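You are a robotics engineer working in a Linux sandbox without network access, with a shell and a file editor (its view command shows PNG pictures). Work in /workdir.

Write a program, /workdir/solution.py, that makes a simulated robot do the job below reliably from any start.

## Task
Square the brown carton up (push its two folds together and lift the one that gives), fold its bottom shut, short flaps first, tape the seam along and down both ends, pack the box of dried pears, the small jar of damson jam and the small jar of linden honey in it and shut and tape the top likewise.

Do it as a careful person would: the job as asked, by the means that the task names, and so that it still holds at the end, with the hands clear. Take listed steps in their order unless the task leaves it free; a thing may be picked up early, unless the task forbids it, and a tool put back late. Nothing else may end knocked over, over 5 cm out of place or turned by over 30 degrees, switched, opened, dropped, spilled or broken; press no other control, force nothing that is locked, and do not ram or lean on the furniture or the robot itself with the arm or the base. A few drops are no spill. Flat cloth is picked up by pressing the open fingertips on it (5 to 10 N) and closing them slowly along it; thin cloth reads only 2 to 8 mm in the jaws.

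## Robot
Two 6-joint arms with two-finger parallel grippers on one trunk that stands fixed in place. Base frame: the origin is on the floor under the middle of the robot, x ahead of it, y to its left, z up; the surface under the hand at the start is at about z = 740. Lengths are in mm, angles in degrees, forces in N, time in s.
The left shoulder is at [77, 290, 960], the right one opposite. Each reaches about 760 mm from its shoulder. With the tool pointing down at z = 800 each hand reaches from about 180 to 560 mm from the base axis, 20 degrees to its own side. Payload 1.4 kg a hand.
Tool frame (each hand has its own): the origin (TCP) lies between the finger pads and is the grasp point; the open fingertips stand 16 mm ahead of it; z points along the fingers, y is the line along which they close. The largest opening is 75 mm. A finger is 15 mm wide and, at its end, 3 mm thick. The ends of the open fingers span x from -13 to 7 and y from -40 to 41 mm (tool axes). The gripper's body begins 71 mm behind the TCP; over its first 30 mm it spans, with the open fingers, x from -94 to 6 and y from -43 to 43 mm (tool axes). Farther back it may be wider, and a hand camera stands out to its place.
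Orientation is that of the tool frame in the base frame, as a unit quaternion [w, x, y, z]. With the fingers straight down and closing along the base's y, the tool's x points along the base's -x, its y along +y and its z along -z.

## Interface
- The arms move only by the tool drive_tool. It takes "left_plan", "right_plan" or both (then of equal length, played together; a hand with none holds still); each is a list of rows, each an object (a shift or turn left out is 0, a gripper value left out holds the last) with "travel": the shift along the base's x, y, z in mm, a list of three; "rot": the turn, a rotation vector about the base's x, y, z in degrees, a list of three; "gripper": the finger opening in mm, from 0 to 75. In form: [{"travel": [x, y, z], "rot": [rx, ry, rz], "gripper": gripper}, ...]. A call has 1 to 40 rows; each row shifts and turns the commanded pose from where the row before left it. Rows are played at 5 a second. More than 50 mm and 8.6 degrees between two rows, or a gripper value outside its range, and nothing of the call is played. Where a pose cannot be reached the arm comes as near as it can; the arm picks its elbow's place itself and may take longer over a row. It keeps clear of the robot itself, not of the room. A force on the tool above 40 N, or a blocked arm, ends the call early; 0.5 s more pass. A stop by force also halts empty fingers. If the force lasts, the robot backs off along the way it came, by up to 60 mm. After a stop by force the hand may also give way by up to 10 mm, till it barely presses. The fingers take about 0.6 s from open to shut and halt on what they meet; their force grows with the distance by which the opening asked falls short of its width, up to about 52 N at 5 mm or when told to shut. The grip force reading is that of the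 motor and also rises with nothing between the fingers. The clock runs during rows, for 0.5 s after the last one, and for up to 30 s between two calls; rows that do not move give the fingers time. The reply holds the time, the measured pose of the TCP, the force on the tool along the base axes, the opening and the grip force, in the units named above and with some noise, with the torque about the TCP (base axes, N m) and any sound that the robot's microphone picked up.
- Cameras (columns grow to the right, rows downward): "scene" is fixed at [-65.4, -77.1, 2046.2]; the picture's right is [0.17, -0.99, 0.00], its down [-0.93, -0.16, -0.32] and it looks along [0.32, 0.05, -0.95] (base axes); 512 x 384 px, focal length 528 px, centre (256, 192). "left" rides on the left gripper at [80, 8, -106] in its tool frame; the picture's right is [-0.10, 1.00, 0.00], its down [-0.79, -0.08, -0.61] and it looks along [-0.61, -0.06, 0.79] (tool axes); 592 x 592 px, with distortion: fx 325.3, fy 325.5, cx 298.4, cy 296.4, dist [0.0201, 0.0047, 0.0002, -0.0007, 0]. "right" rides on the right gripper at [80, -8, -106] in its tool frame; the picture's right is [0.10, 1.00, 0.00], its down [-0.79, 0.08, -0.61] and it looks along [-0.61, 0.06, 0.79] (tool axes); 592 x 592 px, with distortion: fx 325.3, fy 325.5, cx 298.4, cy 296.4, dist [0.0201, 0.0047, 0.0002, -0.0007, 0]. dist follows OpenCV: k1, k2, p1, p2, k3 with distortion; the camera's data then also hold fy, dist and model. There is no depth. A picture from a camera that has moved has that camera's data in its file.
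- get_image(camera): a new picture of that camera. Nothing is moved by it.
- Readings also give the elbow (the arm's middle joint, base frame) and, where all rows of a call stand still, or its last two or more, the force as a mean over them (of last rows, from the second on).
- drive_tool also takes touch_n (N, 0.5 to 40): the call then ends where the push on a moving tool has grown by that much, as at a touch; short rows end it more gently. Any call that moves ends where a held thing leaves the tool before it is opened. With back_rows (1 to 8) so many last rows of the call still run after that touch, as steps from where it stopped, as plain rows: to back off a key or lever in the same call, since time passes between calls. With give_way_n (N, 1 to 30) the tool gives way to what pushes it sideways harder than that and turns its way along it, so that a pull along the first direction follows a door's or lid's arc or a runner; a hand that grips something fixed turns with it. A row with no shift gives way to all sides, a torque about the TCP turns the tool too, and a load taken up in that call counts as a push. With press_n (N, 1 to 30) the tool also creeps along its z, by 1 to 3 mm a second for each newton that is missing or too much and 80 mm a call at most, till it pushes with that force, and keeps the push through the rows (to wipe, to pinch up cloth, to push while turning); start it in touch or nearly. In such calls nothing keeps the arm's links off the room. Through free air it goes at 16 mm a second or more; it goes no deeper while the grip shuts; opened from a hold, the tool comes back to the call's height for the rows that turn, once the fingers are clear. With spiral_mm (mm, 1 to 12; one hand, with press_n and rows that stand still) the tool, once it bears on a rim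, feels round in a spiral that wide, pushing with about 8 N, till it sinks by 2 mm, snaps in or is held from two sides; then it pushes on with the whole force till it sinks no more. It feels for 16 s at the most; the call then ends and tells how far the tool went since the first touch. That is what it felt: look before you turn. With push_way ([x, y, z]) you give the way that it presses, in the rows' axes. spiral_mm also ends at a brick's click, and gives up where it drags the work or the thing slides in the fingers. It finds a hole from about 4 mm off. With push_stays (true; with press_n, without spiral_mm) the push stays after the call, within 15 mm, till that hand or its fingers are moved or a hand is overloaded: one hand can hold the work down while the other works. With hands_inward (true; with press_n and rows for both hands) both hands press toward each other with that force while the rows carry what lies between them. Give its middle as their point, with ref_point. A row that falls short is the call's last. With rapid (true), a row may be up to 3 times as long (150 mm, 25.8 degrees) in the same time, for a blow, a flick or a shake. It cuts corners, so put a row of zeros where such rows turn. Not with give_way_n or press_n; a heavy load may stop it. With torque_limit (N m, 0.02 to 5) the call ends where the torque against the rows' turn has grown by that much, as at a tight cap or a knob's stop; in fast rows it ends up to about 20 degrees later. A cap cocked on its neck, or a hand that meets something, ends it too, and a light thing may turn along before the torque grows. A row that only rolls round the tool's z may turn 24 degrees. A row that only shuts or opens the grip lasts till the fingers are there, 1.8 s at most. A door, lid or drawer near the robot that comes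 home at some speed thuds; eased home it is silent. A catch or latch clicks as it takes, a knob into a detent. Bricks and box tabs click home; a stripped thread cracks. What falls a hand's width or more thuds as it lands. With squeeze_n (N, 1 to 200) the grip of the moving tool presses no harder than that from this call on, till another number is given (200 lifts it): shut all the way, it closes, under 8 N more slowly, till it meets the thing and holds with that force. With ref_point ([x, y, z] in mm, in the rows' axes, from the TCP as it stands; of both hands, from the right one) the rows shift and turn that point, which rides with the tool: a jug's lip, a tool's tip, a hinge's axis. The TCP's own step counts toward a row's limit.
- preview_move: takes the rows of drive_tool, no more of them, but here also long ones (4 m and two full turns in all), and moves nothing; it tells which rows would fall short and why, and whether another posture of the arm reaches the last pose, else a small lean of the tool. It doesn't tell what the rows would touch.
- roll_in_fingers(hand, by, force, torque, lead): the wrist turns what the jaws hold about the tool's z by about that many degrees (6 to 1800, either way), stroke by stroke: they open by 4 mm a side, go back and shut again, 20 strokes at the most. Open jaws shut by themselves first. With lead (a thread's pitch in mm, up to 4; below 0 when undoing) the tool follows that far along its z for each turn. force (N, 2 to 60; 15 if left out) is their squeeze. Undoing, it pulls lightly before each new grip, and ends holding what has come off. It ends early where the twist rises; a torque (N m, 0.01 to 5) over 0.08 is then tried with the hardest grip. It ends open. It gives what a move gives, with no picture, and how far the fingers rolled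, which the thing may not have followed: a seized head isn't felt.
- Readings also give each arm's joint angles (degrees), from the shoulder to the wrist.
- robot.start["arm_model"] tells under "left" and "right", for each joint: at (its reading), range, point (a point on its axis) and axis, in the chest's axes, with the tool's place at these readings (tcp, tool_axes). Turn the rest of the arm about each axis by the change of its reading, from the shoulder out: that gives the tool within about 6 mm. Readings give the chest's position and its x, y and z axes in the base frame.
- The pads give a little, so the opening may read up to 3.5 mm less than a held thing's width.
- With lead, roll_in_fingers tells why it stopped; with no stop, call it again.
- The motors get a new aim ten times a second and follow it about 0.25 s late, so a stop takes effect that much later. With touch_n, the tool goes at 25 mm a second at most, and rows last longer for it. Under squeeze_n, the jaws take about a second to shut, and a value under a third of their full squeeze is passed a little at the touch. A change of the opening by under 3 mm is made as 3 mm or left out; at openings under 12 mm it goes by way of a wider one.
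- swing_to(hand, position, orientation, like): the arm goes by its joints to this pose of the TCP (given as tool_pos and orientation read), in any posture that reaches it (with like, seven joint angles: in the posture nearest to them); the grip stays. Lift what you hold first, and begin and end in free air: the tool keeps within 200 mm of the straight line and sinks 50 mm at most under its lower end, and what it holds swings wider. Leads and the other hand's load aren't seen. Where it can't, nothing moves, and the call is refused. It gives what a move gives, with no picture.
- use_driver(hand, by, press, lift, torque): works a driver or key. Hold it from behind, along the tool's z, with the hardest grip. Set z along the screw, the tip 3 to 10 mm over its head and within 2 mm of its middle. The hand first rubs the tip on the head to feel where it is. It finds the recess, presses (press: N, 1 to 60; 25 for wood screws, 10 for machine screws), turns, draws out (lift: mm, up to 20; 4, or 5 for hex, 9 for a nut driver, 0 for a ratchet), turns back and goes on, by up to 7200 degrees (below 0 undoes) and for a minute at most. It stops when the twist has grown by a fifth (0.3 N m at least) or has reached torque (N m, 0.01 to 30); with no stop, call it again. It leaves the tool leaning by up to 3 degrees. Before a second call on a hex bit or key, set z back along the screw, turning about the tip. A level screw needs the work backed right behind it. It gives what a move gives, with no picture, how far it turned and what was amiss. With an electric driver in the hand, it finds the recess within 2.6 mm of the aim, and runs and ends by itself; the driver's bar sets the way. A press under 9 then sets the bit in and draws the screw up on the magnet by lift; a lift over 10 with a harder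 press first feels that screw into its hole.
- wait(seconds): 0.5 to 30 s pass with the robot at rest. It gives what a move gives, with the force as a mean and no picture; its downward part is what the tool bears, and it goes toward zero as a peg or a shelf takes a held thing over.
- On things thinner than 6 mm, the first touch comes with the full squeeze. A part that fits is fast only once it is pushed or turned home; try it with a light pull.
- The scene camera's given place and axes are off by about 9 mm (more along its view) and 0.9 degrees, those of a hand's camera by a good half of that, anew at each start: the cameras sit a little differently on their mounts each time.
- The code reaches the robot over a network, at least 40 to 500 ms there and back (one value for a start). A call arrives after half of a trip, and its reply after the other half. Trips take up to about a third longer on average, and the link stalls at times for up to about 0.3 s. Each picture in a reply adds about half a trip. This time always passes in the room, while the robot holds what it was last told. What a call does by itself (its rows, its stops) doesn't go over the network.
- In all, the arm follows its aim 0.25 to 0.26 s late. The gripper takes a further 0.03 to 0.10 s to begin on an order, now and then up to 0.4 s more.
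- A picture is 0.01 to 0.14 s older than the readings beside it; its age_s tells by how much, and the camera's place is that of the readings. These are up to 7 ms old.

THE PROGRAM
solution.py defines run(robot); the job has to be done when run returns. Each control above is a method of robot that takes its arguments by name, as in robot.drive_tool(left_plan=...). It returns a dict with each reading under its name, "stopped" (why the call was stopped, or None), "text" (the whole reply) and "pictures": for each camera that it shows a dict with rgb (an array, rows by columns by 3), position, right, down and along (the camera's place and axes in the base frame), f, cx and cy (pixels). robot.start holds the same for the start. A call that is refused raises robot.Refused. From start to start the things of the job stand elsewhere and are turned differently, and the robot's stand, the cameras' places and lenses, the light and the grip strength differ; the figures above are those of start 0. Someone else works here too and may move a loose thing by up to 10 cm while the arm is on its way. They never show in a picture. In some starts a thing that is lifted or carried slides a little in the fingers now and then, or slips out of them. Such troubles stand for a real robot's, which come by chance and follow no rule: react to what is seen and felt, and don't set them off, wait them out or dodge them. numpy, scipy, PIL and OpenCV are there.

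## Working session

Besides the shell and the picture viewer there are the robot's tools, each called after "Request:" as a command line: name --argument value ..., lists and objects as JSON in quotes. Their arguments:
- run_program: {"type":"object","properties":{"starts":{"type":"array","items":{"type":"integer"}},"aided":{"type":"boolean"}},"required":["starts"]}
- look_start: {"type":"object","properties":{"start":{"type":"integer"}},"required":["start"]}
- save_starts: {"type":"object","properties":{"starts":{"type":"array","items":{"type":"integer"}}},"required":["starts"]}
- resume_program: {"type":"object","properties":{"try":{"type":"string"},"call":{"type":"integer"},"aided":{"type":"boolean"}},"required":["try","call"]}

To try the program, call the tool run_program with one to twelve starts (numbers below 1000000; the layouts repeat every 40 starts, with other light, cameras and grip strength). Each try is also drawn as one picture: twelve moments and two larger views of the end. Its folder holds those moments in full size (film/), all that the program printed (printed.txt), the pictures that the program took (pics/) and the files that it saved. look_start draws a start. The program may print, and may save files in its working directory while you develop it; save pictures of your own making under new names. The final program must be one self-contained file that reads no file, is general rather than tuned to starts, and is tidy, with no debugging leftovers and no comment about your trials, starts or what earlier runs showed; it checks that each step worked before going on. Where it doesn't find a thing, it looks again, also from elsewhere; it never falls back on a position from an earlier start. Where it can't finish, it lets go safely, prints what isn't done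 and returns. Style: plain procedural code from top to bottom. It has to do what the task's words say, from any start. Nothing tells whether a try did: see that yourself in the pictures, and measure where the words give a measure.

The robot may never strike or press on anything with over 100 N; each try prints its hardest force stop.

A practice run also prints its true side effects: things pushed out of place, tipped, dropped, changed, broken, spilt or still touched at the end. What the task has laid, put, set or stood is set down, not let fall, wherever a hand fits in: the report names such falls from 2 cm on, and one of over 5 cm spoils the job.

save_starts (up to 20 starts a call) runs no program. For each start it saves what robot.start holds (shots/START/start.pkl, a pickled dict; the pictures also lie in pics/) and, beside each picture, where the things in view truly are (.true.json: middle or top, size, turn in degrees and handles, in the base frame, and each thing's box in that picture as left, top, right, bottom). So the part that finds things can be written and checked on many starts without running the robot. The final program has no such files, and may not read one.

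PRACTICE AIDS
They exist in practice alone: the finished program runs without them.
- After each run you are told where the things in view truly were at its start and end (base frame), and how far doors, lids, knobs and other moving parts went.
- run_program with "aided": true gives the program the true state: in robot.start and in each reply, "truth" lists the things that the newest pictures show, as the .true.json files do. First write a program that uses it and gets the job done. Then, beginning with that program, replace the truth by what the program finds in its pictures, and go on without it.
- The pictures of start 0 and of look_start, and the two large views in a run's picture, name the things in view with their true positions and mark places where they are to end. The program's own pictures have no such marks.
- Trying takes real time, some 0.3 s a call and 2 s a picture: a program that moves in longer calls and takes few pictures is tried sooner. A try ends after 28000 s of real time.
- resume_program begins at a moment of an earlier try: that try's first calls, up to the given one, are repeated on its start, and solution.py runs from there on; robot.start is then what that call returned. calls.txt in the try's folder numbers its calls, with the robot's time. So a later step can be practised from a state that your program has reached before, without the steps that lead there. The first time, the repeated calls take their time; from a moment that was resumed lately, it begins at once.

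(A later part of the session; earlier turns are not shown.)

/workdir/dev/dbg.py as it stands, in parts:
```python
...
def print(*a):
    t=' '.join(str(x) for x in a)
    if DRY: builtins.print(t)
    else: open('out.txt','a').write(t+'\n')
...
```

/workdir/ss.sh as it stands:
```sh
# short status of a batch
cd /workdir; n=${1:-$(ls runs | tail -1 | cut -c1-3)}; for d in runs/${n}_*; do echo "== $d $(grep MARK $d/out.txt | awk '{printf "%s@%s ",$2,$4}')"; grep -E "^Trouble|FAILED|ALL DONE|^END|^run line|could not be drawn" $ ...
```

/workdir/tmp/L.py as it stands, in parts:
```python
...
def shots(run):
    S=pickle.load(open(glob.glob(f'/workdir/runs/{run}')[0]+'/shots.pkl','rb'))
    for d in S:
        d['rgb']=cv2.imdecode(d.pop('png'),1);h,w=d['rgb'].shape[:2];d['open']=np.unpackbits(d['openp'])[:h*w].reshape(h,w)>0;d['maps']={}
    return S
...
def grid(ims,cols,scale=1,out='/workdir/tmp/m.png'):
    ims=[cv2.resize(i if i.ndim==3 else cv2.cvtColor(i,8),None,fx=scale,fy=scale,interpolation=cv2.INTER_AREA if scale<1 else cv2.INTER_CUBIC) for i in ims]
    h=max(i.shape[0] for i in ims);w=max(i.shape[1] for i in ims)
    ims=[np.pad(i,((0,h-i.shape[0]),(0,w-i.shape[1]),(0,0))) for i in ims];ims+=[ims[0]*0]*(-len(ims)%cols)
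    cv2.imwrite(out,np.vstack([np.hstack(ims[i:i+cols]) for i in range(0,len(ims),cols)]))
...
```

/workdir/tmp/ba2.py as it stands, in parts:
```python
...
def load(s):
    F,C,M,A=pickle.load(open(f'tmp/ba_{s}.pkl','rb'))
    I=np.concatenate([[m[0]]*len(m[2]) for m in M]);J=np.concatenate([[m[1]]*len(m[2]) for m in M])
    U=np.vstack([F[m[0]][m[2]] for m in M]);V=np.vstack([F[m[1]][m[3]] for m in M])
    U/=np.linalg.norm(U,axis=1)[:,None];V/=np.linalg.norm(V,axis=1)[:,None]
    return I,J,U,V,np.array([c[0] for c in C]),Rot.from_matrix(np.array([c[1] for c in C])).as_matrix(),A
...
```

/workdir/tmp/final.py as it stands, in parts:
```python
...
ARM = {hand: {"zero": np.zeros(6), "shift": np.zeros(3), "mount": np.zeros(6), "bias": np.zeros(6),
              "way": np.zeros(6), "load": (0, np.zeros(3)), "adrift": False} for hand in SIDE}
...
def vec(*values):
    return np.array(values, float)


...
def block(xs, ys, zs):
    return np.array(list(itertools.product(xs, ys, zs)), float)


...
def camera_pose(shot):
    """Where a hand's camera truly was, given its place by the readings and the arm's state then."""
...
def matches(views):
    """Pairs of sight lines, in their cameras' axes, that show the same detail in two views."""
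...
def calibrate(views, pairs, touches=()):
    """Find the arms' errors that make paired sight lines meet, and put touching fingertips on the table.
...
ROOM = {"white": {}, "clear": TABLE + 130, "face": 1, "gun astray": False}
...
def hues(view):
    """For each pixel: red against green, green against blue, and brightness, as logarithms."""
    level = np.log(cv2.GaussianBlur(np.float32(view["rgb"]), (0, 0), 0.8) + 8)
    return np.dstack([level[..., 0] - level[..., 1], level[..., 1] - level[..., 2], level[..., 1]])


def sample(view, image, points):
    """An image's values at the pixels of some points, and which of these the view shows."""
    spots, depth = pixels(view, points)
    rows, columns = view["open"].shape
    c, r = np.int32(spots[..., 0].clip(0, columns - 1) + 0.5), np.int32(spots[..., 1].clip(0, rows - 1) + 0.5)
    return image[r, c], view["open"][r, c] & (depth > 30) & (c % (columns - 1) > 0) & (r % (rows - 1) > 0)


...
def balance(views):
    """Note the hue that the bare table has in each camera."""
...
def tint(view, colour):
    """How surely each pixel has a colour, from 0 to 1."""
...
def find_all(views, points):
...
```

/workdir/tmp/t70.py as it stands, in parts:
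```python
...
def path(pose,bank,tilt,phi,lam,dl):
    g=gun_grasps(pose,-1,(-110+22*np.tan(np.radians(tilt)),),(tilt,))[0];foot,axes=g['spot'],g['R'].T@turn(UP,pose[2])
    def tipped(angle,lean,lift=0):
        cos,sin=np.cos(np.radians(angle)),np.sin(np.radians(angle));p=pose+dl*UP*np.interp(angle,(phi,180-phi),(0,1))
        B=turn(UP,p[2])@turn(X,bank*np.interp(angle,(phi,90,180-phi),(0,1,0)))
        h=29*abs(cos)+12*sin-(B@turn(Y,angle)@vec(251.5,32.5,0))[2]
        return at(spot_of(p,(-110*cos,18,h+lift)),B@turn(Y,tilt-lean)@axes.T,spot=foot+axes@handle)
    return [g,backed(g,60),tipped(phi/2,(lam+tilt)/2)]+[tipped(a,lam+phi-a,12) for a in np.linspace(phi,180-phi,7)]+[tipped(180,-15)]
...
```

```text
truly, at the end (base frame, mm): brown carton middle [484.0, -24.0, 792.0], turned -55.0 degrees; red tape gun middle [422.0, -466.0, 769.0], turned 14.0 degrees; brown carton back top flap middle [400.0, -92.0, 843.0], turned to 90.0 degrees (shut 90.0, open 0.0); brown carton back wall middle [371.0, -112.0, 792.0], turned to 92.7 degrees (shut 90.0, open 0.0); brown carton right top flap middle [465.0, -123.0, 839.0], turned to 89.8 degrees (shut 90.0, open 0.0); brown carton right wall middle [486.0, -151.0, 792.0], turned to 87.3 degrees (shut 90.0, open 0.0); brown carton front top flap middle [455.0, -45.0, 843.0], turned to 90.2 degrees (shut 90.0, open 0.0); brown carton back bottom flap middle [400.0, -92.0, 742.0], turned to 90.0 degrees (shut 90.0, open 0.0); brown carton left top flap middle [390.0, -13.0, 839.0], turned to 89.8 degrees (shut 90.0, open 0.0); brown carton left wall middle [368.0, 15.0, 792.0], turned to 87.3 degrees (shut 90.0, open 0.0)
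truly, parts that move: brown carton front bottom flap turns from 90 (shut) to 0 (open) degrees: 0 at the start, -2.9 to 90.4 on the way, 90 at the end; brown carton left bottom flap turns from 90 (shut) to 0 (open) degrees: 0 at the start, -1.1 to 119.2 on the way, 89.7 at the end; brown carton back bottom flap turns from 90 (shut) to 0 (open) degrees: 0 at the start, -6 to 90.3 on the way, 90 at the end; brown carton left wall turns from 90 (shut) to 0 (open) degrees: 2 at the start, 2 to 135 on the way, 87.3 at the end; brown carton back wall turns from 90 (shut) to 0 (open) degrees: 178 at the start, 45 to 178 on the way, 92.7 at the end; brown carton left top flap turns from 90 (shut) to 0 (open) degrees: 0 at the start, 0 to 105.9 on the way, 89.8 at the end; brown carton front top flap turns from 90 (shut) to 0 (open) degrees: 0 at the start, -1.6 to 90.4 on the way, 90.2 at the end; brown carton back top flap turns from 90 (shut) to 0 (open) degrees: 0 at the start, -0.7 to 90.4 on the way, 90 at the end

start 38: the program ran to its end; ended at 2018 s after 1025 calls; force stops 0; side effects: none; picture: runs/100_start38/film.png
truly, at the start (base frame, mm): box of dried pears middle [549.0, 71.0, 770.0], turned -4.0 degrees; brown carton inside top [325.0, -147.0, 813.0], turned -103.0 degrees; small jar of damson jam middle [372.0, 49.0, 776.0], turned 29.0 degrees; small jar of linden honey middle [446.0, 162.0, 776.0], turned -2.0 degrees; brown carton back wall middle [336.0, -293.0, 751.0], turned to 178.0 degrees (shut 90.0, open 0.0); brown carton back bottom flap middle [252.0, -273.0, 751.0], turned to 0.0 degrees (shut 90.0, open 0.0); brown carton left wall middle [375.0, -127.0, 748.0], turned to 2.0 degrees (shut 90.0, open 0.0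); brown carton front bottom flap middle [284.0, -137.0, 742.0], turned to 0.0 degrees (shut 90.0, open 0.0); brown carton left bottom flap middle [295.0, -109.0, 748.0], turned to 0.0 degrees (shut 90.0, open 0.0); brown carton back top flap middle [420.0, -313.0, 751.0], turned to 0.0 degrees (shut 90.0, open 0.0); brown carton front top flap middle [452.0, -176.0, 742.0], turned to 0.0 degrees (shut 90.0, open 0.0); brown carton left top flap middle [455.0, -146.0, 748.0], turned to 0.0 degrees (shut 90.0, open 0.0); folded green t-shirt middle [377.0, 690.0, 771.0], turned -89.0 degrees; folded blue t-shirt middle [380.0, 694.0, 750.0], turned -91.0 degrees; red tape gun middle [467.0, -547.0, 769.0], turned 6.0 degrees; carton leaflet middle [732.0, -229.0, 873.0], turned -94.0 degrees
truly, at the end (base frame, mm): brown carton middle [477.0, -23.0, 792.0], turned -55.0 degrees; brown carton back top flap middle [393.0, -90.0, 843.0], turned to 90.2 degrees (shut 90.0, open 0.0); brown carton back wall middle [363.0, -111.0, 792.0], turned to 92.7 degrees (shut 90.0, open 0.0); brown carton right top flap middle [457.0, -122.0, 839.0], turned to 89.9 degrees (shut 90.0, open 0.0); brown carton right wall middle [479.0, -150.0, 792.0], turned to 87.3 degrees (shut 90.0, open 0.0); red tape gun middle [470.0, -548.0, 769.0], turned 8.0 degrees; brown carton front top flap middle [448.0, -44.0, 843.0], turned to 90.2 degrees (shut 90.0, open 0.0); brown carton back bottom flap middle [393.0, -90.0, 742.0], turned to 90.0 degrees (shut 90.0, open 0.0); brown carton left top flap middle [384.0, -12.0, 839.0], turned to 89.9 degrees (shut 90.0, open 0.0); brown carton left wall middle [362.0, 16.0, 792.0], turned to 87.3 degrees (shut 90.0, open 0.0)
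truly, parts that move: brown carton back wall turns from 90 (shut) to 0 (open) degrees: 178 at the start, 45 to 178 on the way, 92.7 at the end; brown carton back bottom flap turns from 90 (shut) to 0 (open) degrees: 0 at the start, -6.8 to 90.3 on the way, 90 at the end; brown carton left wall turns from 90 (shut) to 0 (open) degrees: 2 at the start, 2 to 135 on the way, 87.3 at the end; brown carton front bottom flap turns from 90 (shut) to 0 (open) degrees: 0 at the start, -1.5 to 90.4 on the way, 90 at the end; brown carton left bottom flap turns from 90 (shut) to 0 (open) degrees: 0 at the start, -1 to 118.3 on the way, 89.7 at the end; brown carton back top flap turns from 90 (shut) to 0 (open) degrees: 0 at the start, -1.3 to 90.3 on the way, 90.2 at the end; brown carton front top flap turns from 90 (shut) to 0 (open) degrees: 0 at the start, -1.5 to 90.3 on the way, 90.2 at the end; brown carton left top flap turns from 90 (shut) to 0 (open) degrees: 0 at the start, -0.4 to 105.9 on the way, 89.9 at the end

start 39: the program ran to its end; ended at 1800 s after 818 calls; force stops 0; side effects: none; picture: runs/100_start39/film.png
truly, at the start (base frame, mm): brown carton middle [433.0, -135.0, 742.0], turned -117.0 degrees; box of dried pears middle [413.0, 247.0, 770.0], turned -4.0 degrees; brown carton inside top [393.0, -114.0, 813.0], turned -117.0 degrees; small jar of damson jam middle [302.0, 44.0, 776.0], turned 86.0 degrees; small jar of linden honey middle [471.0, 146.0, 776.0], turned 104.0 degrees; brown carton front bottom flap middle [356.0, -96.0, 742.0], turned to 0.0 degrees (shut 90.0, open 0.0); brown carton left bottom flap middle [373.0, -71.0, 748.0], turned to 0.0 degrees (shut 90.0, open 0.0); brown carton back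 bottom flap middle [292.0, -220.0, 751.0], turned to 0.0 degrees (shut 90.0, open 0.0); brown carton left wall middle [446.0, -108.0, 748.0], turned to 2.0 degrees (shut 90.0, open 0.0); brown carton back wall middle [369.0, -259.0, 751.0], turned to 178.0 degrees (shut 90.0, open 0.0); brown carton left top flap middle [520.0, -145.0, 748.0], turned to 0.0 degrees (shut 90.0, open 0.0); brown carton front top flap middle [510.0, -174.0, 742.0], turned to 0.0 degrees (shut 90.0, open 0.0); brown carton back top flap middle [446.0, -298.0, 751.0], turned to 0.0 degrees (shut 90.0, open 0.0)
truly, at the end (base frame, mm): brown carton middle [479.0, -26.0, 792.0], turned -56.0 degrees; brown carton back top flap middle [394.0, -92.0, 843.0], turned to 90.0 degrees (shut 90.0, open 0.0); brown carton right top flap middle [458.0, -125.0, 839.0], turned to 89.9 degrees (shut 90.0, open 0.0); brown carton back wall middle [364.0, -112.0, 792.0], turned to 92.6 degrees (shut 90.0, open 0.0); brown carton right wall middle [479.0, -154.0, 792.0], turned to 87.4 degrees (shut 90.0, open 0.0); red tape gun middle [409.0, -563.0, 769.0], turned 33.0 degrees; brown carton front top flap middle [450.0, -46.0, 843.0], turned to 90.3 degrees (shut 90.0, open 0.0); brown carton back bottom flap middle [394.0, -92.0, 742.0], turned to 90.0 degrees (shut 90.0, open 0.0); brown carton left top flap middle [386.0, -14.0, 839.0], turned to 89.9 degrees (shut 90.0, open 0.0); brown carton left wall middle [364.0, 15.0, 792.0], turned to 87.4 degrees (shut 90.0, open 0.0)
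truly, parts that move: brown carton front bottom flap turns from 90 (shut) to 0 (open) degrees: 0 at the start, -1.5 to 90.4 on the way, 90 at the end; brown carton left bottom flap turns from 90 (shut) to 0 (open) degrees: 0 at the start, 0 to 114.6 on the way, 89.7 at the end; brown carton back bottom flap turns from 90 (shut) to 0 (open) degrees: 0 at the start, -4.3 to 90.3 on the way, 90 at the end; brown carton left wall turns from 90 (shut) to 0 (open) degrees: 2 at the start, 2 to 135 on the way, 87.4 at the end; brown carton back wall turns from 90 (shut) to 0 (open) degrees: 178 at the start, 45 to 178 on the way, 92.6 at the end; brown carton left top flap turns from 90 (shut) to 0 (open) degrees: 0 at the start, -0.9 to 105 on the way, 89.9 at the end; brown carton front top flap turns from 90 (shut) to 0 (open) degrees: 0 at the start, -1.3 to 90.3 on the way, 90.3 at the end; brown carton back top flap turns from 90 (shut) to 0 (open) degrees: 0 at the start, -0.8 to 90.3 on the way, 90 at the end
```

```bash
cd /workdir && ./ss.sh 100 | grep -v "ALL DONE\|END call" | cut -c1-150; grep -H "leant" runs/100_*/out.txt | cut -c6-100 | head; cat runs/100_start29/out.txt | cut -c1-150 | head; cat dev/b.py
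```

```text
== runs/100_start27 m0@46 m1@78 m2@134 m3@223 m4@289 m5@378 m6@419 m7@465 m8@500 m9@539 m10@638 m11@688 m12@764 m13@786 
== runs/100_start28 m0@43 m1@98 m2@146 m3@232 m4@301 m5@395 m6@440 m7@490 m8@526 m9@570 m10@674 m11@729 m12@930 m13@951 
1 Trouble in taping the other half of the top: a move was stopped (stopped in row 20 (right hand): the held thing left the tool; the commanded pose is
== runs/100_start29 
4 Trouble in finding the things: the carton, the tape gun or a thing to be packed was not found.
1 FAILED finding the things
== runs/100_start30 m0@46 m1@89 m2@135 m3@231 m4@299 m5@386 m6@426 m7@479 m8@512 m9@549 m10@649 m11@699 m12@779 m13@801 
== runs/100_start31 m0@46 m1@99 m2@166 m3@257 m4@328 m5@414 m6@457 m7@508 m8@544 m9@586 m10@677 m11@729 m12@811 m13@830 
== runs/100_start32 m0@46 m1@103 m2@152 m3@242 m4@311 m5@456 m6@499 m7@545 m8@588 m9@630 m10@730 m11@784 m12@867 m13@884 
1 Trouble in taping the other half of the bottom: a move was stopped (stopped in row 6 (right hand): the held thing left the tool; the commanded pose 
== runs/100_start33 m0@44 m1@106 m2@149 m3@240 m4@309 m5@399 m6@442 m7@490 m8@531 m9@571 m10@662 m11@716 m12@798 m13@823 
== runs/100_start34 m0@45 m1@89 m2@128 m3@221 m4@295 m5@385 m6@425 m7@474 m8@510 m9@546 m10@654 m11@705 m12@775 m13@795 
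== runs/100_start35 m0@45 m1@85 m2@126 m3@221 m4@295 m5@390 m6@434 m7@507 m8@543 m9@573 m10@670 m11@718 m12@792 m13@813 
1 Trouble in packing the box of dried pears: a move was stopped (stopped in row 5 (left hand): the held thing left the tool; the commanded pose is now
== runs/100_start37 m0@44 m1@101 m2@141 m3@234 m4@304 m5@392 m6@432 m7@474 m8@517 m9@553 m10@657 m11@703 m12@769 m13@792 
== runs/100_start38 m0@46 m1@96 m2@133 m3@221 m4@556 m5@640 m6@677 m7@721 m8@757 m9@794 m10@886 m11@935 m12@1002 m13@1025 
1 Trouble in taping one half of the bottom: a move was stopped (stopped in row 4 (right hand): the held thing left the tool; the commanded pose is now
== runs/100_start39 m0@44 m1@92 m2@135 m3@229 m4@293 m5@387 m6@427 m7@479 m8@519 m9@560 m10@664 m11@717 m12@797 m13@818 
Trouble in finding the things: the carton, the tape gun or a thing to be packed was not found.
102 survey line 986 L e0,0,0 F-3,0,-2 g0 R e0,0,0 F-2,0,-1 g0 
Trouble in finding the things: the carton, the tape gun or a thing to be packed was not found.
214 survey line 986 L e0,0,0 F-3,-1,-1 g0 R e0,0,0 F-3,0,-2 g0 
Trouble in finding the things: the carton, the tape gun or a thing to be packed was not found.
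326 survey line 986 L e0,0,0 F-2,0,-1 g0 R e0,0,0 F-3,0,-2 g0 
Trouble in finding the things: the carton, the tape gun or a thing to be packed was not found.
438 survey line 986 L e0,0,0 F-2,0,-2 g0 R e0,0,0 F-3,0,-2 g0 
FAILED finding the things
END call 448 t=699 cpu=225


# ---------------------------------------------------------------- cameras

def arm_solids(hand, own):
    """The arm's parts as convex solids; to its own camera, only those ahead of it."""
    arm = ARM[hand]
    solids = placed(gripper_solids(arm["gap"]) + ([] if own else [MOTOR, BOOM]), arm["p"], arm["R"])
    if not own:
        points, cube = links(hand, arm["q"])[0] + arm["shift"], block((-40, 40), (-40, 40), (-40, 40))
        solids += [np.vstack([points[i] + cube, points[i + 1] + cube]) for i in (1, 2, 3)]
    return solids


def pixels(view, points):
    """Columns, rows and depths of points in a view."""
    local = (points - view["place"]) @ view["axes"]
    depth = local[..., 2]
    return view["centre"] + view["f"] * local[..., :2] / np.maximum(depth, 10)[..., None], depth


def outline(view, solids, corner=(0, 0), size=None):
    """The pixels that convex solids cover in a view, or in a part of it."""
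    mask = np.zeros(size or view["rgb"].shape[:2], np.uint8)
    for solid in solids:
        spots, depth = pixels(view, solid)
        if depth.max() > 10:
            cv2.fillConvexPoly(mask, cv2.convexHull(np.int32((spots - corner) * 16)), 1, shift=4)
    return mask


def camera_pose(shot):
    """Where a hand's camera truly was, given its place by the readings and the arm's state then."""
    hand, motors = shot["camera"], shot["motors"]
    p0, R0 = pose_for(hand, motors)
    p, R = true_pose(hand, motors + shot["bend"] + ARM[hand]["zero"])
    mount = ARM[hand]["mount"]
    return p + R @ (R0.T @ (shot["told"][0] - p0) + mount[:3]), R @ twist(mount[3:]) @ R0.T @ shot["told"][1]


def take(robot, camera):
    """A hand's picture, freed of distortion, with its camera's data and the pixels that the arms do not hide."""
    picture, arm = robot.get_image(camera=camera)["pictures"][camera], ARM[camera]
    f, centre = picture["f"], vec(picture["cx"], picture["cy"])
    lens, plain = (vec((f, 0, centre[0]), (0, fy, centre[1]), (0, 0, 1)) for fy in (picture.get("fy", f), f))
    rgb = cv2.undistort(np.ascontiguousarray(picture["rgb"]), lens, vec(*picture.get("dist", np.zeros(5))), None, plain)
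    axes = Rotation.from_matrix(np.column_stack([picture[k] for k in ("right", "down", "along")])).as_matrix()
    view = {"camera": camera, "rgb": rgb, "f": f, "centre": centre, "told": (vec(*picture["position"]), axes),
            "motors": arm["motors"], "bend": arm["q"] - arm["motors"] - arm["zero"]}
    view["place"], view["axes"] = camera_pose(view)
    hands = [camera] if arm["load"][0] else ARM
    hidden = outline(view, [solid for hand in hands for solid in arm_solids(hand, hand == camera)])
    view["open"] = (cv2.dilate(hidden, np.ones((13, 13), np.uint8)) == 0) & rgb.any(axis=2)
    return view


def matches(views):
    """Pairs of sight lines, in their cameras' axes, that show the same detail in two views."""
    sift, found, pairs = cv2.SIFT_create(1500, contrastThreshold=0.02), [], []
    for view in views:
        mask = cv2.erode(np.uint8(view["open"]), np.ones((25, 25), np.uint8))
        keys, traits = sift.detectAndCompute(cv2.cvtColor(view["rgb"], cv2.COLOR_RGB2GRAY), mask)
        spots = (vec(*[key.pt for key in keys]).reshape(-1, 2) - view["centre"]) / view["f"]
        found.append((spots, np.sqrt(traits / traits.sum(1, keepdims=True)) if keys else None))
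    for i, j in itertools.combinations(range(len(views)), 2):
        if min(len(found[i][0]), len(found[j][0])) < 12:
            continue
        apart = 1 - found[i][1] @ found[j][1].T
        best, two = apart.argmin(1), np.partition(apart, 1, axis=1)
        good = (two[:, 0] < 0.56 * two[:, 1]) & (apart.argmin(0)[best] == np.arange(len(best)))
        u, v = found[i][0][good], found[j][0][best[good]]
        agree = cv2.findEssentialMat(u, v, np.eye(3), cv2.RANSAC, 0.999, 0.003)[1] if len(u) >= 12 else None
        if agree is not None and np.count_nonzero(agree) >= 12:
            kept = np.flatnonzero(agree)
            pairs += [(i, j, unit([*u[k], 1]), unit([*v[k], 1])) for k in kept[::1 + len(kept) // 60]]
    return [np.array(column) for column in zip(*pairs)]


def set_errors(errors):
    """Put in each arm's joint zeros, shift and camera mount; a hand that points down ahead reads nearly true."""
    ahead = vec(-10, 20, 85, 75, 90, -10)
    for hand, own in zip(ARM, errors.reshape(2, 15)):
        ARM[hand].update(zero=own[:6], mount=own[9:])
        ARM[hand]["shift"] = own[6:9] + pose_for(hand, ahead)[0] - pose_for(hand, ahead + give(hand, ahead)[0])[0]


def calibrate(views, pairs, touches=()):
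    """Find the arms' errors that make paired sight lines meet, and put touching fingertips on the table.

    Gives the points where the lines meet, or None if they do not."""
    if not pairs or len(pairs[0]) < 200:
        return None
    first, second, u0, v0 = pairs
    usual = np.tile([0.2, 0.2, 0.2, 3, 3, 3, 2.5, 2.5, 2.5, 3.5, 3.5, 3.5, 0.35, 0.35, 0.35], 2)

    def lines(x):
        set_errors(x * usual)
        places, axes = (np.array(column) for column in zip(*map(camera_pose, views)))
        u, v = np.einsum("nij,nj->ni", axes[first], u0), np.einsum("nij,nj->ni", axes[second], v0)
        base, normal = places[second] - places[first], np.cross(u, v)
        miss = 325 * (normal * base).sum(1) / np.sqrt((np.cross(base, u) ** 2 + np.cross(base, v) ** 2).sum(1))
        spread = (normal ** 2).sum(1)
        return miss, spread, places[first] + u * ((np.cross(base, v) * normal).sum(1) / spread)[:, None]

    def costs(x, blur):
        miss = lines(x)[0] / blur
        tips = [true_pose(hand, q + ARM[hand]["zero"]) for hand, q in touches]
        heights = [(p + R @ TIP)[2] - TABLE for p, R in tips]
        return np.r_[np.sign(miss) * np.sqrt(np.log1p(miss ** 2) * 600 / len(miss)), 1.5 * np.array(heights), x]

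    x = np.zeros(30)
    for blur in (10, 3, 1):
        x = least_squares(costs, x, args=(blur,), max_nfev=12).x
    miss, spread, points = lines(x)
    return points[(np.abs(miss) < 1) & (spread > 0.04)] if np.median(np.abs(miss)) < 0.7 else None
```

```bash
cd /workdir/tmp; sed -n 1,60p ../dev/dbg.py | grep -n "LOG\b\|LOG\.\|log.pkl" | cut -c1-220; python3 - <<'E'
from L import *
import L
S=shots('100_start29');print(len(S));V=S[:16]
SH=[];_f=L.fit
def f(*a):
    r=_f(*a);SH.append(round(r[1],2));return r
L.fit=f
balance(V);P=matches(V);print(len(P[0]));pts=calibrate(V,P);print(None if pts is None else len(pts))
for v in V: v['place'],v['axes']=camera_pose(v)
print(find_all(V,pts),SH,{k:v for k,v in ROOM.items()})
grid([v['rgb'][:,:,::-1] for v in V[:8]]+[np.uint8(255*tint(v,'yellow')) for v in V[:8:2]],4,0.5)
E
```

```text
192
1506
1037
False [np.float64(0.92), np.float64(0.36)] {'white': {'left': array([0.1, 0.1, 5.3], dtype=float32), 'right': array([0. , 0.2, 5.1], dtype=float32)}, 'clear': 870.0, 'face': 1, 'gun astray': False, 'near': np.float64(140.0), 'left': 500.0, 'right': -800.0, 'back': np.float64(671.2583846759337), 'gun': array([ 463.2, -447.5,   -6.6]), 'flat': None}
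```

View /workdir/tmp/m.png

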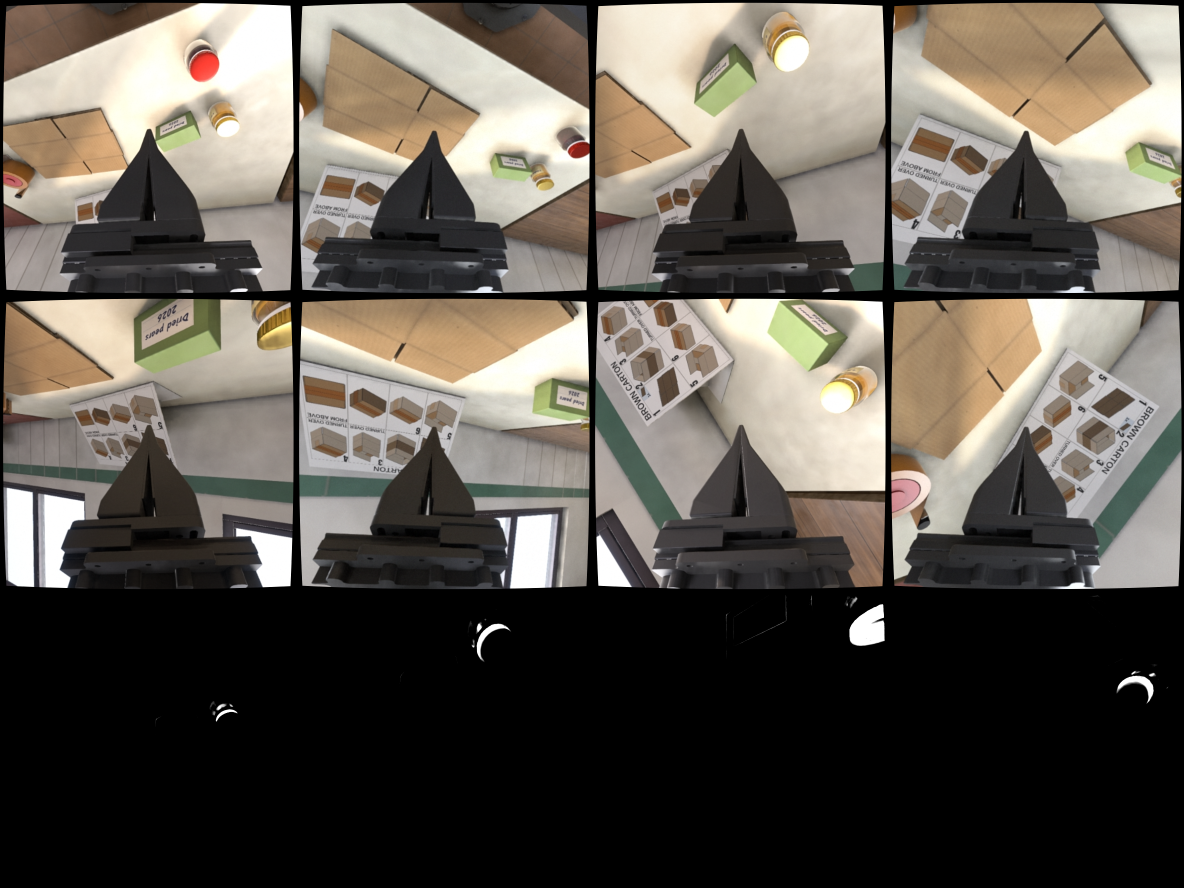

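```bash
cd /workdir/tmp; cat > cache.py <<'E'
# cache the survey views of aided runs (calibrated) for quick colour work
from L import *
os.makedirs('sv',exist_ok=True)
for d in sorted(glob.glob('../runs/089_*')+glob.glob('../runs/098_*')+glob.glob('../runs/1??_*')):
    n=d.split('start')[1]
    if os.path.exists(f'sv/{n}.pkl') or not os.path.exists(d+'/shots.pkl'): continue
    S=pickle.load(open(d+'/shots.pkl','rb'))
    if len(S)<16 or S[0]['by'][-1] not in('look_round','<listcomp>') or not S[15]['truth']: continue
    V=S[:16]
    for v in V: v['rgb']=cv2.imdecode(v.pop('png'),1);v['open']=np.unpackbits(v['openp'])[:592*592].reshape(592,592)>0
    calibrate(V,matches(V))
    for v in V: v['place'],v['axes']=camera_pose(v)
    pickle.dump(V,open(f'sv/{n}.pkl','wb'))
E
python3 cache.py; cat > t82.py <<'E'
from L import *
np.set_printoptions(precision=2)
for f in sorted(glob.glob('sv/*.pkl'),key=lambda f:int(f[3:-4])):
    V=pickle.load(open(f,'rb'));T=V[-1]['truth'];balance(V);o=[]
    c=(vec(*T['brown carton']['centre'])+T['back wall']['centre'])/2;P=c+block(range(-90,91,10),range(-90,91,10),(4,))
    for cam in ARM:
        s=[sample(v,hues(v),P) for v in V if v['camera']==cam];x=np.vstack([a[b] for a,b in s]);w=ROOM['white'][cam];d=x-w
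        o.append('w%5.2f%5.2f%4.1f card%5.2f%5.2f%5.1f p10 a%5.2f a+b%5.2f'%(*w,*np.median(d,0),np.percentile(d[:,0],10),np.percentile(d[:,0]+d[:,1],10)))
    print('%3s'%f[3:-4],*o,sep=' |')
E
python3 t82.py; ls ../shots | wc -l
```

```text
  2 |w 0.01 0.11 5.1 card 0.17 0.19 -0.4 p10 a 0.16 a+b 0.34 |w 0.02 0.09 5.2 card 0.17 0.19 -0.4 p10 a 0.16 a+b 0.34
  3 |w 0.08 0.13 5.1 card 0.17 0.19 -0.4 p10 a 0.16 a+b 0.34 |w 0.08 0.13 5.0 card 0.17 0.18 -0.4 p10 a 0.16 a+b 0.33
  6 |w 0.02 0.10 5.1 card 0.16 0.19 -0.6 p10 a 0.15 a+b 0.33 |w 0.07 0.15 5.1 card 0.17 0.19 -0.5 p10 a 0.16 a+b 0.33
  7 |w 0.06 0.14 5.2 card 0.18 0.19 -0.5 p10 a 0.17 a+b 0.35 |w 0.10 0.15 5.1 card 0.18 0.20 -0.5 p10 a 0.17 a+b 0.35
  9 |w 0.08 0.18 5.3 card 0.16 0.20 -0.2 p10 a 0.15 a+b 0.34 |w 0.05 0.16 5.4 card 0.15 0.20 -0.2 p10 a 0.13 a+b 0.32
 10 |w 0.06 0.20 5.2 card 0.17 0.20 -0.3 p10 a 0.16 a+b 0.33 |w 0.06 0.17 5.3 card 0.16 0.20 -0.3 p10 a 0.15 a+b 0.32
 12 |w-0.04 0.08 5.2 card 0.16 0.18 -0.4 p10 a 0.16 a+b 0.33 |w-0.00 0.09 5.1 card 0.16 0.18 -0.4 p10 a 0.15 a+b 0.33
 13 |w 0.03 0.11 5.4 card 0.16 0.20 -0.5 p10 a 0.15 a+b 0.34 |w 0.00 0.10 5.4 card 0.16 0.20 -0.5 p10 a 0.15 a+b 0.35
 14 |w 0.03 0.13 5.3 card 0.17 0.20 -0.5 p10 a 0.15 a+b 0.33 |w 0.05 0.14 5.3 card 0.17 0.20 -0.4 p10 a 0.16 a+b 0.35
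 15 |w 0.06 0.15 5.0 card 0.17 0.18 -0.5 p10 a 0.15 a+b 0.31 |w 0.07 0.15 5.0 card 0.16 0.17 -0.4 p10 a 0.15 a+b 0.32
 16 |w 0.02 0.08 5.4 card 0.17 0.20 -0.5 p10 a 0.16 a+b 0.35 |w 0.03 0.08 5.3 card 0.17 0.20 -0.5 p10 a 0.17 a+b 0.36
 17 |w 0.03 0.15 5.2 card 0.17 0.19 -0.4 p10 a 0.16 a+b 0.34 |w 0.10 0.19 5.1 card 0.17 0.19 -0.4 p10 a 0.16 a+b 0.35
 18 |w 0.04 0.12 5.4 card 0.17 0.19 -0.5 p10 a 0.16 a+b 0.34 |w 0.06 0.13 5.3 card 0.17 0.20 -0.5 p10 a 0.16 a+b 0.35
 19 |w 0.08 0.16 5.2 card 0.17 0.20 -0.5 p10 a 0.16 a+b 0.35 |w 0.11 0.17 5.2 card 0.17 0.20 -0.4 p10 a 0.16 a+b 0.35
 20 |w 0.08 0.17 5.1 card 0.19 0.20 -0.6 p10 a 0.18 a+b 0.37 |w 0.10 0.16 5.1 card 0.19 0.20 -0.5 p10 a 0.18 a+b 0.37
 21 |w 0.05 0.12 5.3 card 0.18 0.19 -0.6 p10 a 0.17 a+b 0.34 |w 0.04 0.10 5.2 card 0.18 0.19 -0.5 p10 a 0.16 a+b 0.34
 22 |w-0.02 0.08 5.2 card 0.17 0.19 -0.5 p10 a 0.16 a+b 0.33 |w-0.03 0.09 5.3 card 0.17 0.19 -0.5 p10 a 0.16 a+b 0.34
 23 |w 0.08 0.18 5.3 card 0.16 0.21 -0.3 p10 a 0.15 a+b 0.35 |w 0.08 0.19 5.3 card 0.16 0.21 -0.3 p10 a 0.15 a+b 0.36
 27 |w 0.08 0.18 5.3 card 0.17 0.21 -0.3 p10 a 0.16 a+b 0.36 |w 0.08 0.15 5.4 card 0.17 0.21 -0.4 p10 a 0.16 a+b 0.36
 28 |w 0.05 0.18 5.3 card 0.18 0.21 -0.5 p10 a 0.17 a+b 0.36 |w 0.06 0.17 5.3 card 0.18 0.21 -0.5 p10 a 0.17 a+b 0.37
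 29 |w 0.06 0.11 5.3 card 0.16 0.17 -0.4 p10 a 0.14 a+b 0.29 |w 0.03 0.24 5.2 card 0.15 0.04 -0.2 p10 a 0.14 a+b 0.15
 30 |w 0.06 0.12 5.0 card 0.17 0.19 -0.5 p10 a 0.17 a+b 0.34 |w 0.03 0.09 5.3 card 0.17 0.19 -0.5 p10 a 0.16 a+b 0.34
 31 |w 0.11 0.19 5.2 card 0.17 0.19 -0.4 p10 a 0.16 a+b 0.34 |w 0.07 0.15 5.2 card 0.18 0.19 -0.5 p10 a 0.17 a+b 0.35
 32 |w 0.06 0.14 5.3 card 0.17 0.19 -0.5 p10 a 0.16 a+b 0.35 |w 0.08 0.15 5.2 card 0.17 0.20 -0.5 p10 a 0.16 a+b 0.35
 33 |w 0.10 0.13 5.2 card 0.17 0.21 -0.1 p10 a 0.16 a+b 0.36 |w 0.07 0.13 5.2 card 0.17 0.21 -0.1 p10 a 0.16 a+b 0.35
 34 |w 0.08 0.15 5.1 card 0.19 0.20 -0.5 p10 a 0.18 a+b 0.37 |w 0.09 0.16 5.1 card 0.18 0.19 -0.4 p10 a 0.17 a+b 0.34
 35 |w 0.14 0.17 5.2 card 0.17 0.19 -0.4 p10 a 0.16 a+b 0.34 |w 0.02 0.09 5.1 card 0.17 0.19 -0.4 p10 a 0.16 a+b 0.34
 37 |w 0.05 0.11 5.3 card 0.16 0.19 -0.4 p10 a 0.16 a+b 0.34 |w 0.03 0.10 5.2 card 0.16 0.19 -0.4 p10 a 0.16 a+b 0.34
 38 |w 0.03 0.09 5.2 card 0.17 0.18 -0.4 p10 a 0.15 a+b 0.32 |w 0.03 0.11 5.1 card 0.17 0.19 -0.4 p10 a 0.16 a+b 0.34
 39 |w 0.04 0.10 5.0 card 0.18 0.18 -0.5 p10 a 0.17 a+b 0.34 |w 0.05 0.12 5.2 card 0.18 0.19 -0.5 p10 a 0.17 a+b 0.34
 44 |w 0.02 0.11 5.4 card 0.18 0.21 -0.5 p10 a 0.17 a+b 0.36 |w 0.06 0.15 5.4 card 0.18 0.21 -0.4 p10 a 0.17 a+b 0.36
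 45 |w 0.09 0.20 5.3 card 0.17 0.20 -0.5 p10 a 0.16 a+b 0.35 |w 0.09 0.20 5.3 card 0.17 0.21 -0.5 p10 a 0.16 a+b 0.36
 81 |w 0.10 0.20 5.2 card 0.17 0.20 -0.5 p10 a 0.16 a+b 0.35 |w 0.11 0.22 5.2 card 0.17 0.20 -0.4 p10 a 0.16 a+b 0.35
40
```

```bash
cd /workdir && wc -l dev/*.py && sed -n 1,200p dev/c.py
```

```text
   343 dev/a.py
   115 dev/b.py
   346 dev/c.py
   477 dev/d.py
   106 dev/dbg.py
    33 dev/dry.py
   257 dev/e.py
   259 dev/f.py
    90 dev/g.py
    40 dev/geo.py
    70 dev/h.py
    64 dev/kin.py
   143 dev/move.py
    26 dev/x.py
    25 dev/x0.py
     5 dev/x1.py
    13 dev/x2.py
    16 dev/x_sq.py
  2428 total


# ---------------------------------------------------------------- finding things

BOARD = 3.7
LID = [drum(22.5, 60, 72)]
PEARS = [block((-50, 50), (-22.5, 22.5), (0, 60))]
BOX = "box of dried pears"
GOODS = {BOX: ("green", PEARS), "jar of damson jam": ("red", LID), "jar of linden honey": ("yellow", LID)}
ROLL = vec(38, 7.5, 0)                                                                # the middle of the tape gun's roll
GUN = [block((-153, -23), (-29, -7), (14, 44)), drum(38, 53, 54) + ROLL]             # its red handle and hub
OVERTURNED = [block((-153, -30), (7, 29), (5, 35))]                                   # the handle is all that shows then
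PLATE = vec((-27, -33, 2), (-27, 27, 2), (78, 27, 2), (150, -45, 2), (135, -60, 2))
LIES = ((0, 0), (180, -4), (-90, -21), (-90, 47), (90, -6))                           # its roll and pitch: on a side, on an edge
ROOM = {"white": {}, "clear": TABLE + 130, "face": 1, "gun astray": False}


def ramp(value, low, high):
    return np.clip((value - low) / (high - low), 0, 1)


def hues(view):
    """For each pixel: red against green, green against blue, and brightness, as logarithms."""
    level = np.log(cv2.GaussianBlur(np.float32(view["rgb"]), (0, 0), 0.8) + 8)
    return np.dstack([level[..., 0] - level[..., 1], level[..., 1] - level[..., 2], level[..., 1]])


def sample(view, image, points):
    """An image's values at the pixels of some points, and which of these the view shows."""
    spots, depth = pixels(view, points)
    rows, columns = view["open"].shape
    c, r = np.int32(spots[..., 0].clip(0, columns - 1) + 0.5), np.int32(spots[..., 1].clip(0, rows - 1) + 0.5)
    return image[r, c], view["open"][r, c] & (depth > 30) & (c % (columns - 1) > 0) & (r % (rows - 1) > 0)


def table_grid(z):
    x, y = np.mgrid[140:800:4.0, -800:560:4.0]
    return np.dstack([x, y, np.full_like(x, z)])


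def balance(views):
    """Note the hue that the bare table has in each camera."""
    for camera in {view["camera"] for view in views}:
        samples = [sample(view, hues(view), table_grid(TABLE)[55:110, 80:280]) for view in views if view["camera"] == camera]
        seen = np.vstack([values[shown & (values[..., 2] < 5.5)] for values, shown in samples])
        seen = seen[np.argsort(seen[:, 0] + seen[:, 1])]
        ROOM["white"][camera] = np.median(seen[len(seen) // 8:len(seen) * 3 // 8], axis=0)


def tint(view, colour):
    """How surely each pixel has a colour, from 0 to 1."""
    a, b, light = np.moveaxis(hues(view) - ROOM["white"][view["camera"]], 2, 0)
    if colour == "card":
        return ramp(a + b, 0.14, 0.28) * ramp(a, 0.03, 0.09) * ramp(a - b, 0.35, 0.2)
    if colour == "green":
        return ramp(b - a, 0.15, 0.3) * ramp(-a - 0.15 * b, -0.02, 0.03)
    if colour == "red":
        return ramp(a - b, 0.15, 0.45)
    if colour == "yellow":
        return ramp(b - 2 * a, 0.04, 0.17) * ramp(b, 0.12, 0.28) * np.maximum(ramp(a + 0.15 * b, -0.02, 0.03), view["rgb"][..., 0] > 245)
    return ramp(np.hypot(a, b), 0.22, 0.14) * ramp(light, -1.0, -0.7)


def plan_view(views, colour, z):
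    """A map of the level z: above 0 where the views agree that it has the colour, below 0 where they deny it."""
    grid, votes, count = table_grid(z), 0, 0.5
    for view in views:
        values, shown = sample(view, tint(view, colour), grid)
        votes, count = votes + shown * (2 * values - 1), count + shown
    return np.float32(votes / count)


def on_table(solids, pose):
    return placed(solids, vec(pose[0], pose[1], TABLE), turn(UP, pose[2]))


def spot_of(pose, offset=(0, 0, 0)):
    """A point given in the axes of a thing that lies at a pose (x, y, turn) on the table."""
    return vec(pose[0], pose[1], TABLE) + turn(UP, pose[2]) @ offset


def search(views, colour, solids, turns, allowed):
    """The rough pose on the table where these solids of a colour fit best; `allowed` picks among places."""
    votes = plan_view(views, colour, TABLE + max(solid[:, 2].max() for solid in solids) - 4)
    grid, best = table_grid(TABLE), []
    for angle in turns:
        stamp = np.zeros((121, 121), np.float32)
        for solid in placed(solids, 0, turn(UP, angle)):
            cv2.fillConvexPoly(stamp, cv2.convexHull(np.int32(solid[:, 1::-1] * 4 + 960)), 1, shift=4)
        ring = cv2.dilate(stamp, np.ones((15, 15))) - cv2.dilate(stamp, np.ones((7, 7)))
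        score = cv2.filter2D(votes, -1, stamp / stamp.sum()) - cv2.filter2D(votes.clip(0), -1, ring / ring.sum())
        score[~allowed(grid)] = -9
        best.append((score.max(), *grid.reshape(-1, 3)[score.argmax(), :2], angle))
    return vec(*max(best)[1:])


def standing_out(sure, shown, size):
    """Three layers: how far each pixel's colour stands out from those round it, how sure that colour is, and what is shown."""
    sure, shown = np.float32(sure), np.float32(shown)
    around = cv2.blur(sure * shown, (size, size)) / (cv2.blur(shown, (size, size)) + 1e-3)
    return np.dstack([(sure - 0.15 - 0.7 * around) * shown, sure * shown, shown])


def climb(score, x, steps, scales):
    """The numbers near x that score best; those with a step of 0 stay as they are."""
    ways = np.diag(steps)[np.flatnonzero(steps)]
    for scale in scales:
        simplex = scale * np.eye(len(ways) + 1, len(ways), -1)
        x = x + minimize(lambda y: -score(x + y @ ways), simplex[0], method="Nelder-Mead",
                         options={"initial_simplex": simplex, "xatol": 0.05, "fatol": np.inf, "maxfev": 400}).x @ ways
    return x


def fit(views, colour, shape, guess, steps):
    """Vary a shape's numbers until its outline covers a colour best; gives them and the share of it with that colour."""
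    def cover(x):
        solids, total = shape(x), np.zeros(3)
        for view, corner, layers in crops:
            mask = outline(view, solids, corner, layers.shape[:2])
            total += np.array(cv2.mean(layers, mask)[:3]) * cv2.countNonZero(mask)
        return total

    crops, reach = [], (np.vstack(shape(vec(*guess)))[:, None] + block((-50, 50), (-50, 50), (-10, 30))).reshape(-1, 3)
    for view in views:
        c, r, width, height = cv2.boundingRect(outline(view, [reach]))
        if width > 10 and height > 10:
            crops.append((view, (c, r), standing_out(*(image[r:r + height, c:c + width] for image in (tint(view, colour), view["open"])), 25)))
    x = climb(lambda y: cover(y)[0], vec(*guess), steps, (1.5, -1, 0.5))
    best = cover(x)
    return x, best[1] / (best[2] + 30)


def carton_solids(corner=90, upper=(0, 0, 0, 0), lower=(0, 0, 0, 0)):
    """The carton's walls and flaps round its middle, x along the seam and z through the tube.

    `corner` is the angle between the walls; the flaps' angles go round from the long one at -y."""
    lean = 70 * turn(UP, corner) @ X
    corners, solids = [-100 * X - lean, 100 * X - lean, 100 * X + lean, -100 * X + lean], []
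    for i in range(4):
        a, b, half = corners[i], corners[(i + 1) % 4], (50.5, 46.5)[i % 2]
        along = unit(b - a)
        out = vec(along[1], -along[0], 0)
        solids.append(a + block((0, length(b - a)), (0, BOARD), (-half, half)) @ [along, out, UP])
        for end, angle in ((UP, np.radians(upper[i])), (-UP, np.radians(lower[i]))):
            axes = [along, out * np.cos(angle) + end * np.sin(angle), end * np.cos(angle) - out * np.sin(angle)]
            solids.append(a + half * end + block((2, length(b - a) - 2), (0, BOARD), (0, 70)) @ axes)
    return solids


def lying_solids(corner):
    """The open tube on a long wall, round the middle of that wall's underside."""
    R = turn(X, 90)
    return placed(carton_solids(corner), R @ turn(UP, corner) @ X * 70 + BOARD * UP, R)


FLAT = placed(lying_solids(2), -70 * X, np.eye(3))


def near(point, distance):
    return lambda grid: np.hypot(grid[..., 0] - point[0], grid[..., 1] - point[1]) < distance


def inside_table(points, rim):
    x, y = points[..., 0], points[..., 1]
    return (x > ROOM["near"] + rim) & (y > ROOM["right"] + rim) & (y < ROOM["left"] - rim)


def against_table(view):
    """The view without the pixels that look past the table at the floor, which may be as brown as the card."""
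    sights = np.dstack([(np.indices(view["open"].shape[::-1]).T - view["centre"]) / view["f"], view["open"] * 0 + 1]) @ view["axes"].T
    ends = view["place"] + sights * (TABLE - view["place"][2]) / sights[..., 2:].clip(-9, -0.05)
    return dict(view, open=view["open"] & (inside_table(ends, 4) | (sights[..., 2] > -0.4)))


def find_flat(views):
    """The pose of the flat carton; its x leads from the end with the short wall on top to that with the long one."""
    views = [against_table(view) for view in views]
    guess = search(views, "card", FLAT, range(0, 180, 5), lambda grid: inside_table(grid, 30))
    pose, share = fit(views, "card", lambda x: on_table(FLAT, x), guess, (6, 6, 2))
    if share < 0.8:
        return None
    slits = []
    for end in (-1, 1):
        strip = block(30 * end + np.arange(-12, 13), np.r_[-110:-55:4, 58:112:4], (11,))
        light = [sample(view, hues(view)[..., 2], on_table([strip], pose)[0].reshape(25, -1, 3)) for view in views]
        slits.append(np.hstack([(values - values.mean(0))[:, shown.all(0)] for values, shown in light] + [np.zeros((25, 1))]).mean(1).min())
    return vec(pose[0], pose[1], wrap(pose[2] + (0 if slits[0] < slits[1] else 180)))


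def fit_gun(views, guess):
    pose, share = fit(views, "red", lambda x: on_table(GUN if ROOM["face"] > 0 else OVERTURNED, x), guess, (5, 5, 3))
    return vec(pose[0], pose[1], wrap(pose[2])) if share > 0.6 else None


def find_gun(views, allowed=None):
    """The pose of the lying gun: where its colour is best matched, else where it was last seen if it is seen there."""
    views, seen = [against_table(view) for view in views], None
    if ROOM["face"] > 0:
        seen = fit_gun(views, search(views, "red", GUN, range(0, 360, 6), allowed or (lambda grid: inside_table(grid, 40))))
    return fit_gun(views, ROOM["gun"]) if seen is None and ROOM.get("gun") is not None else seen
```

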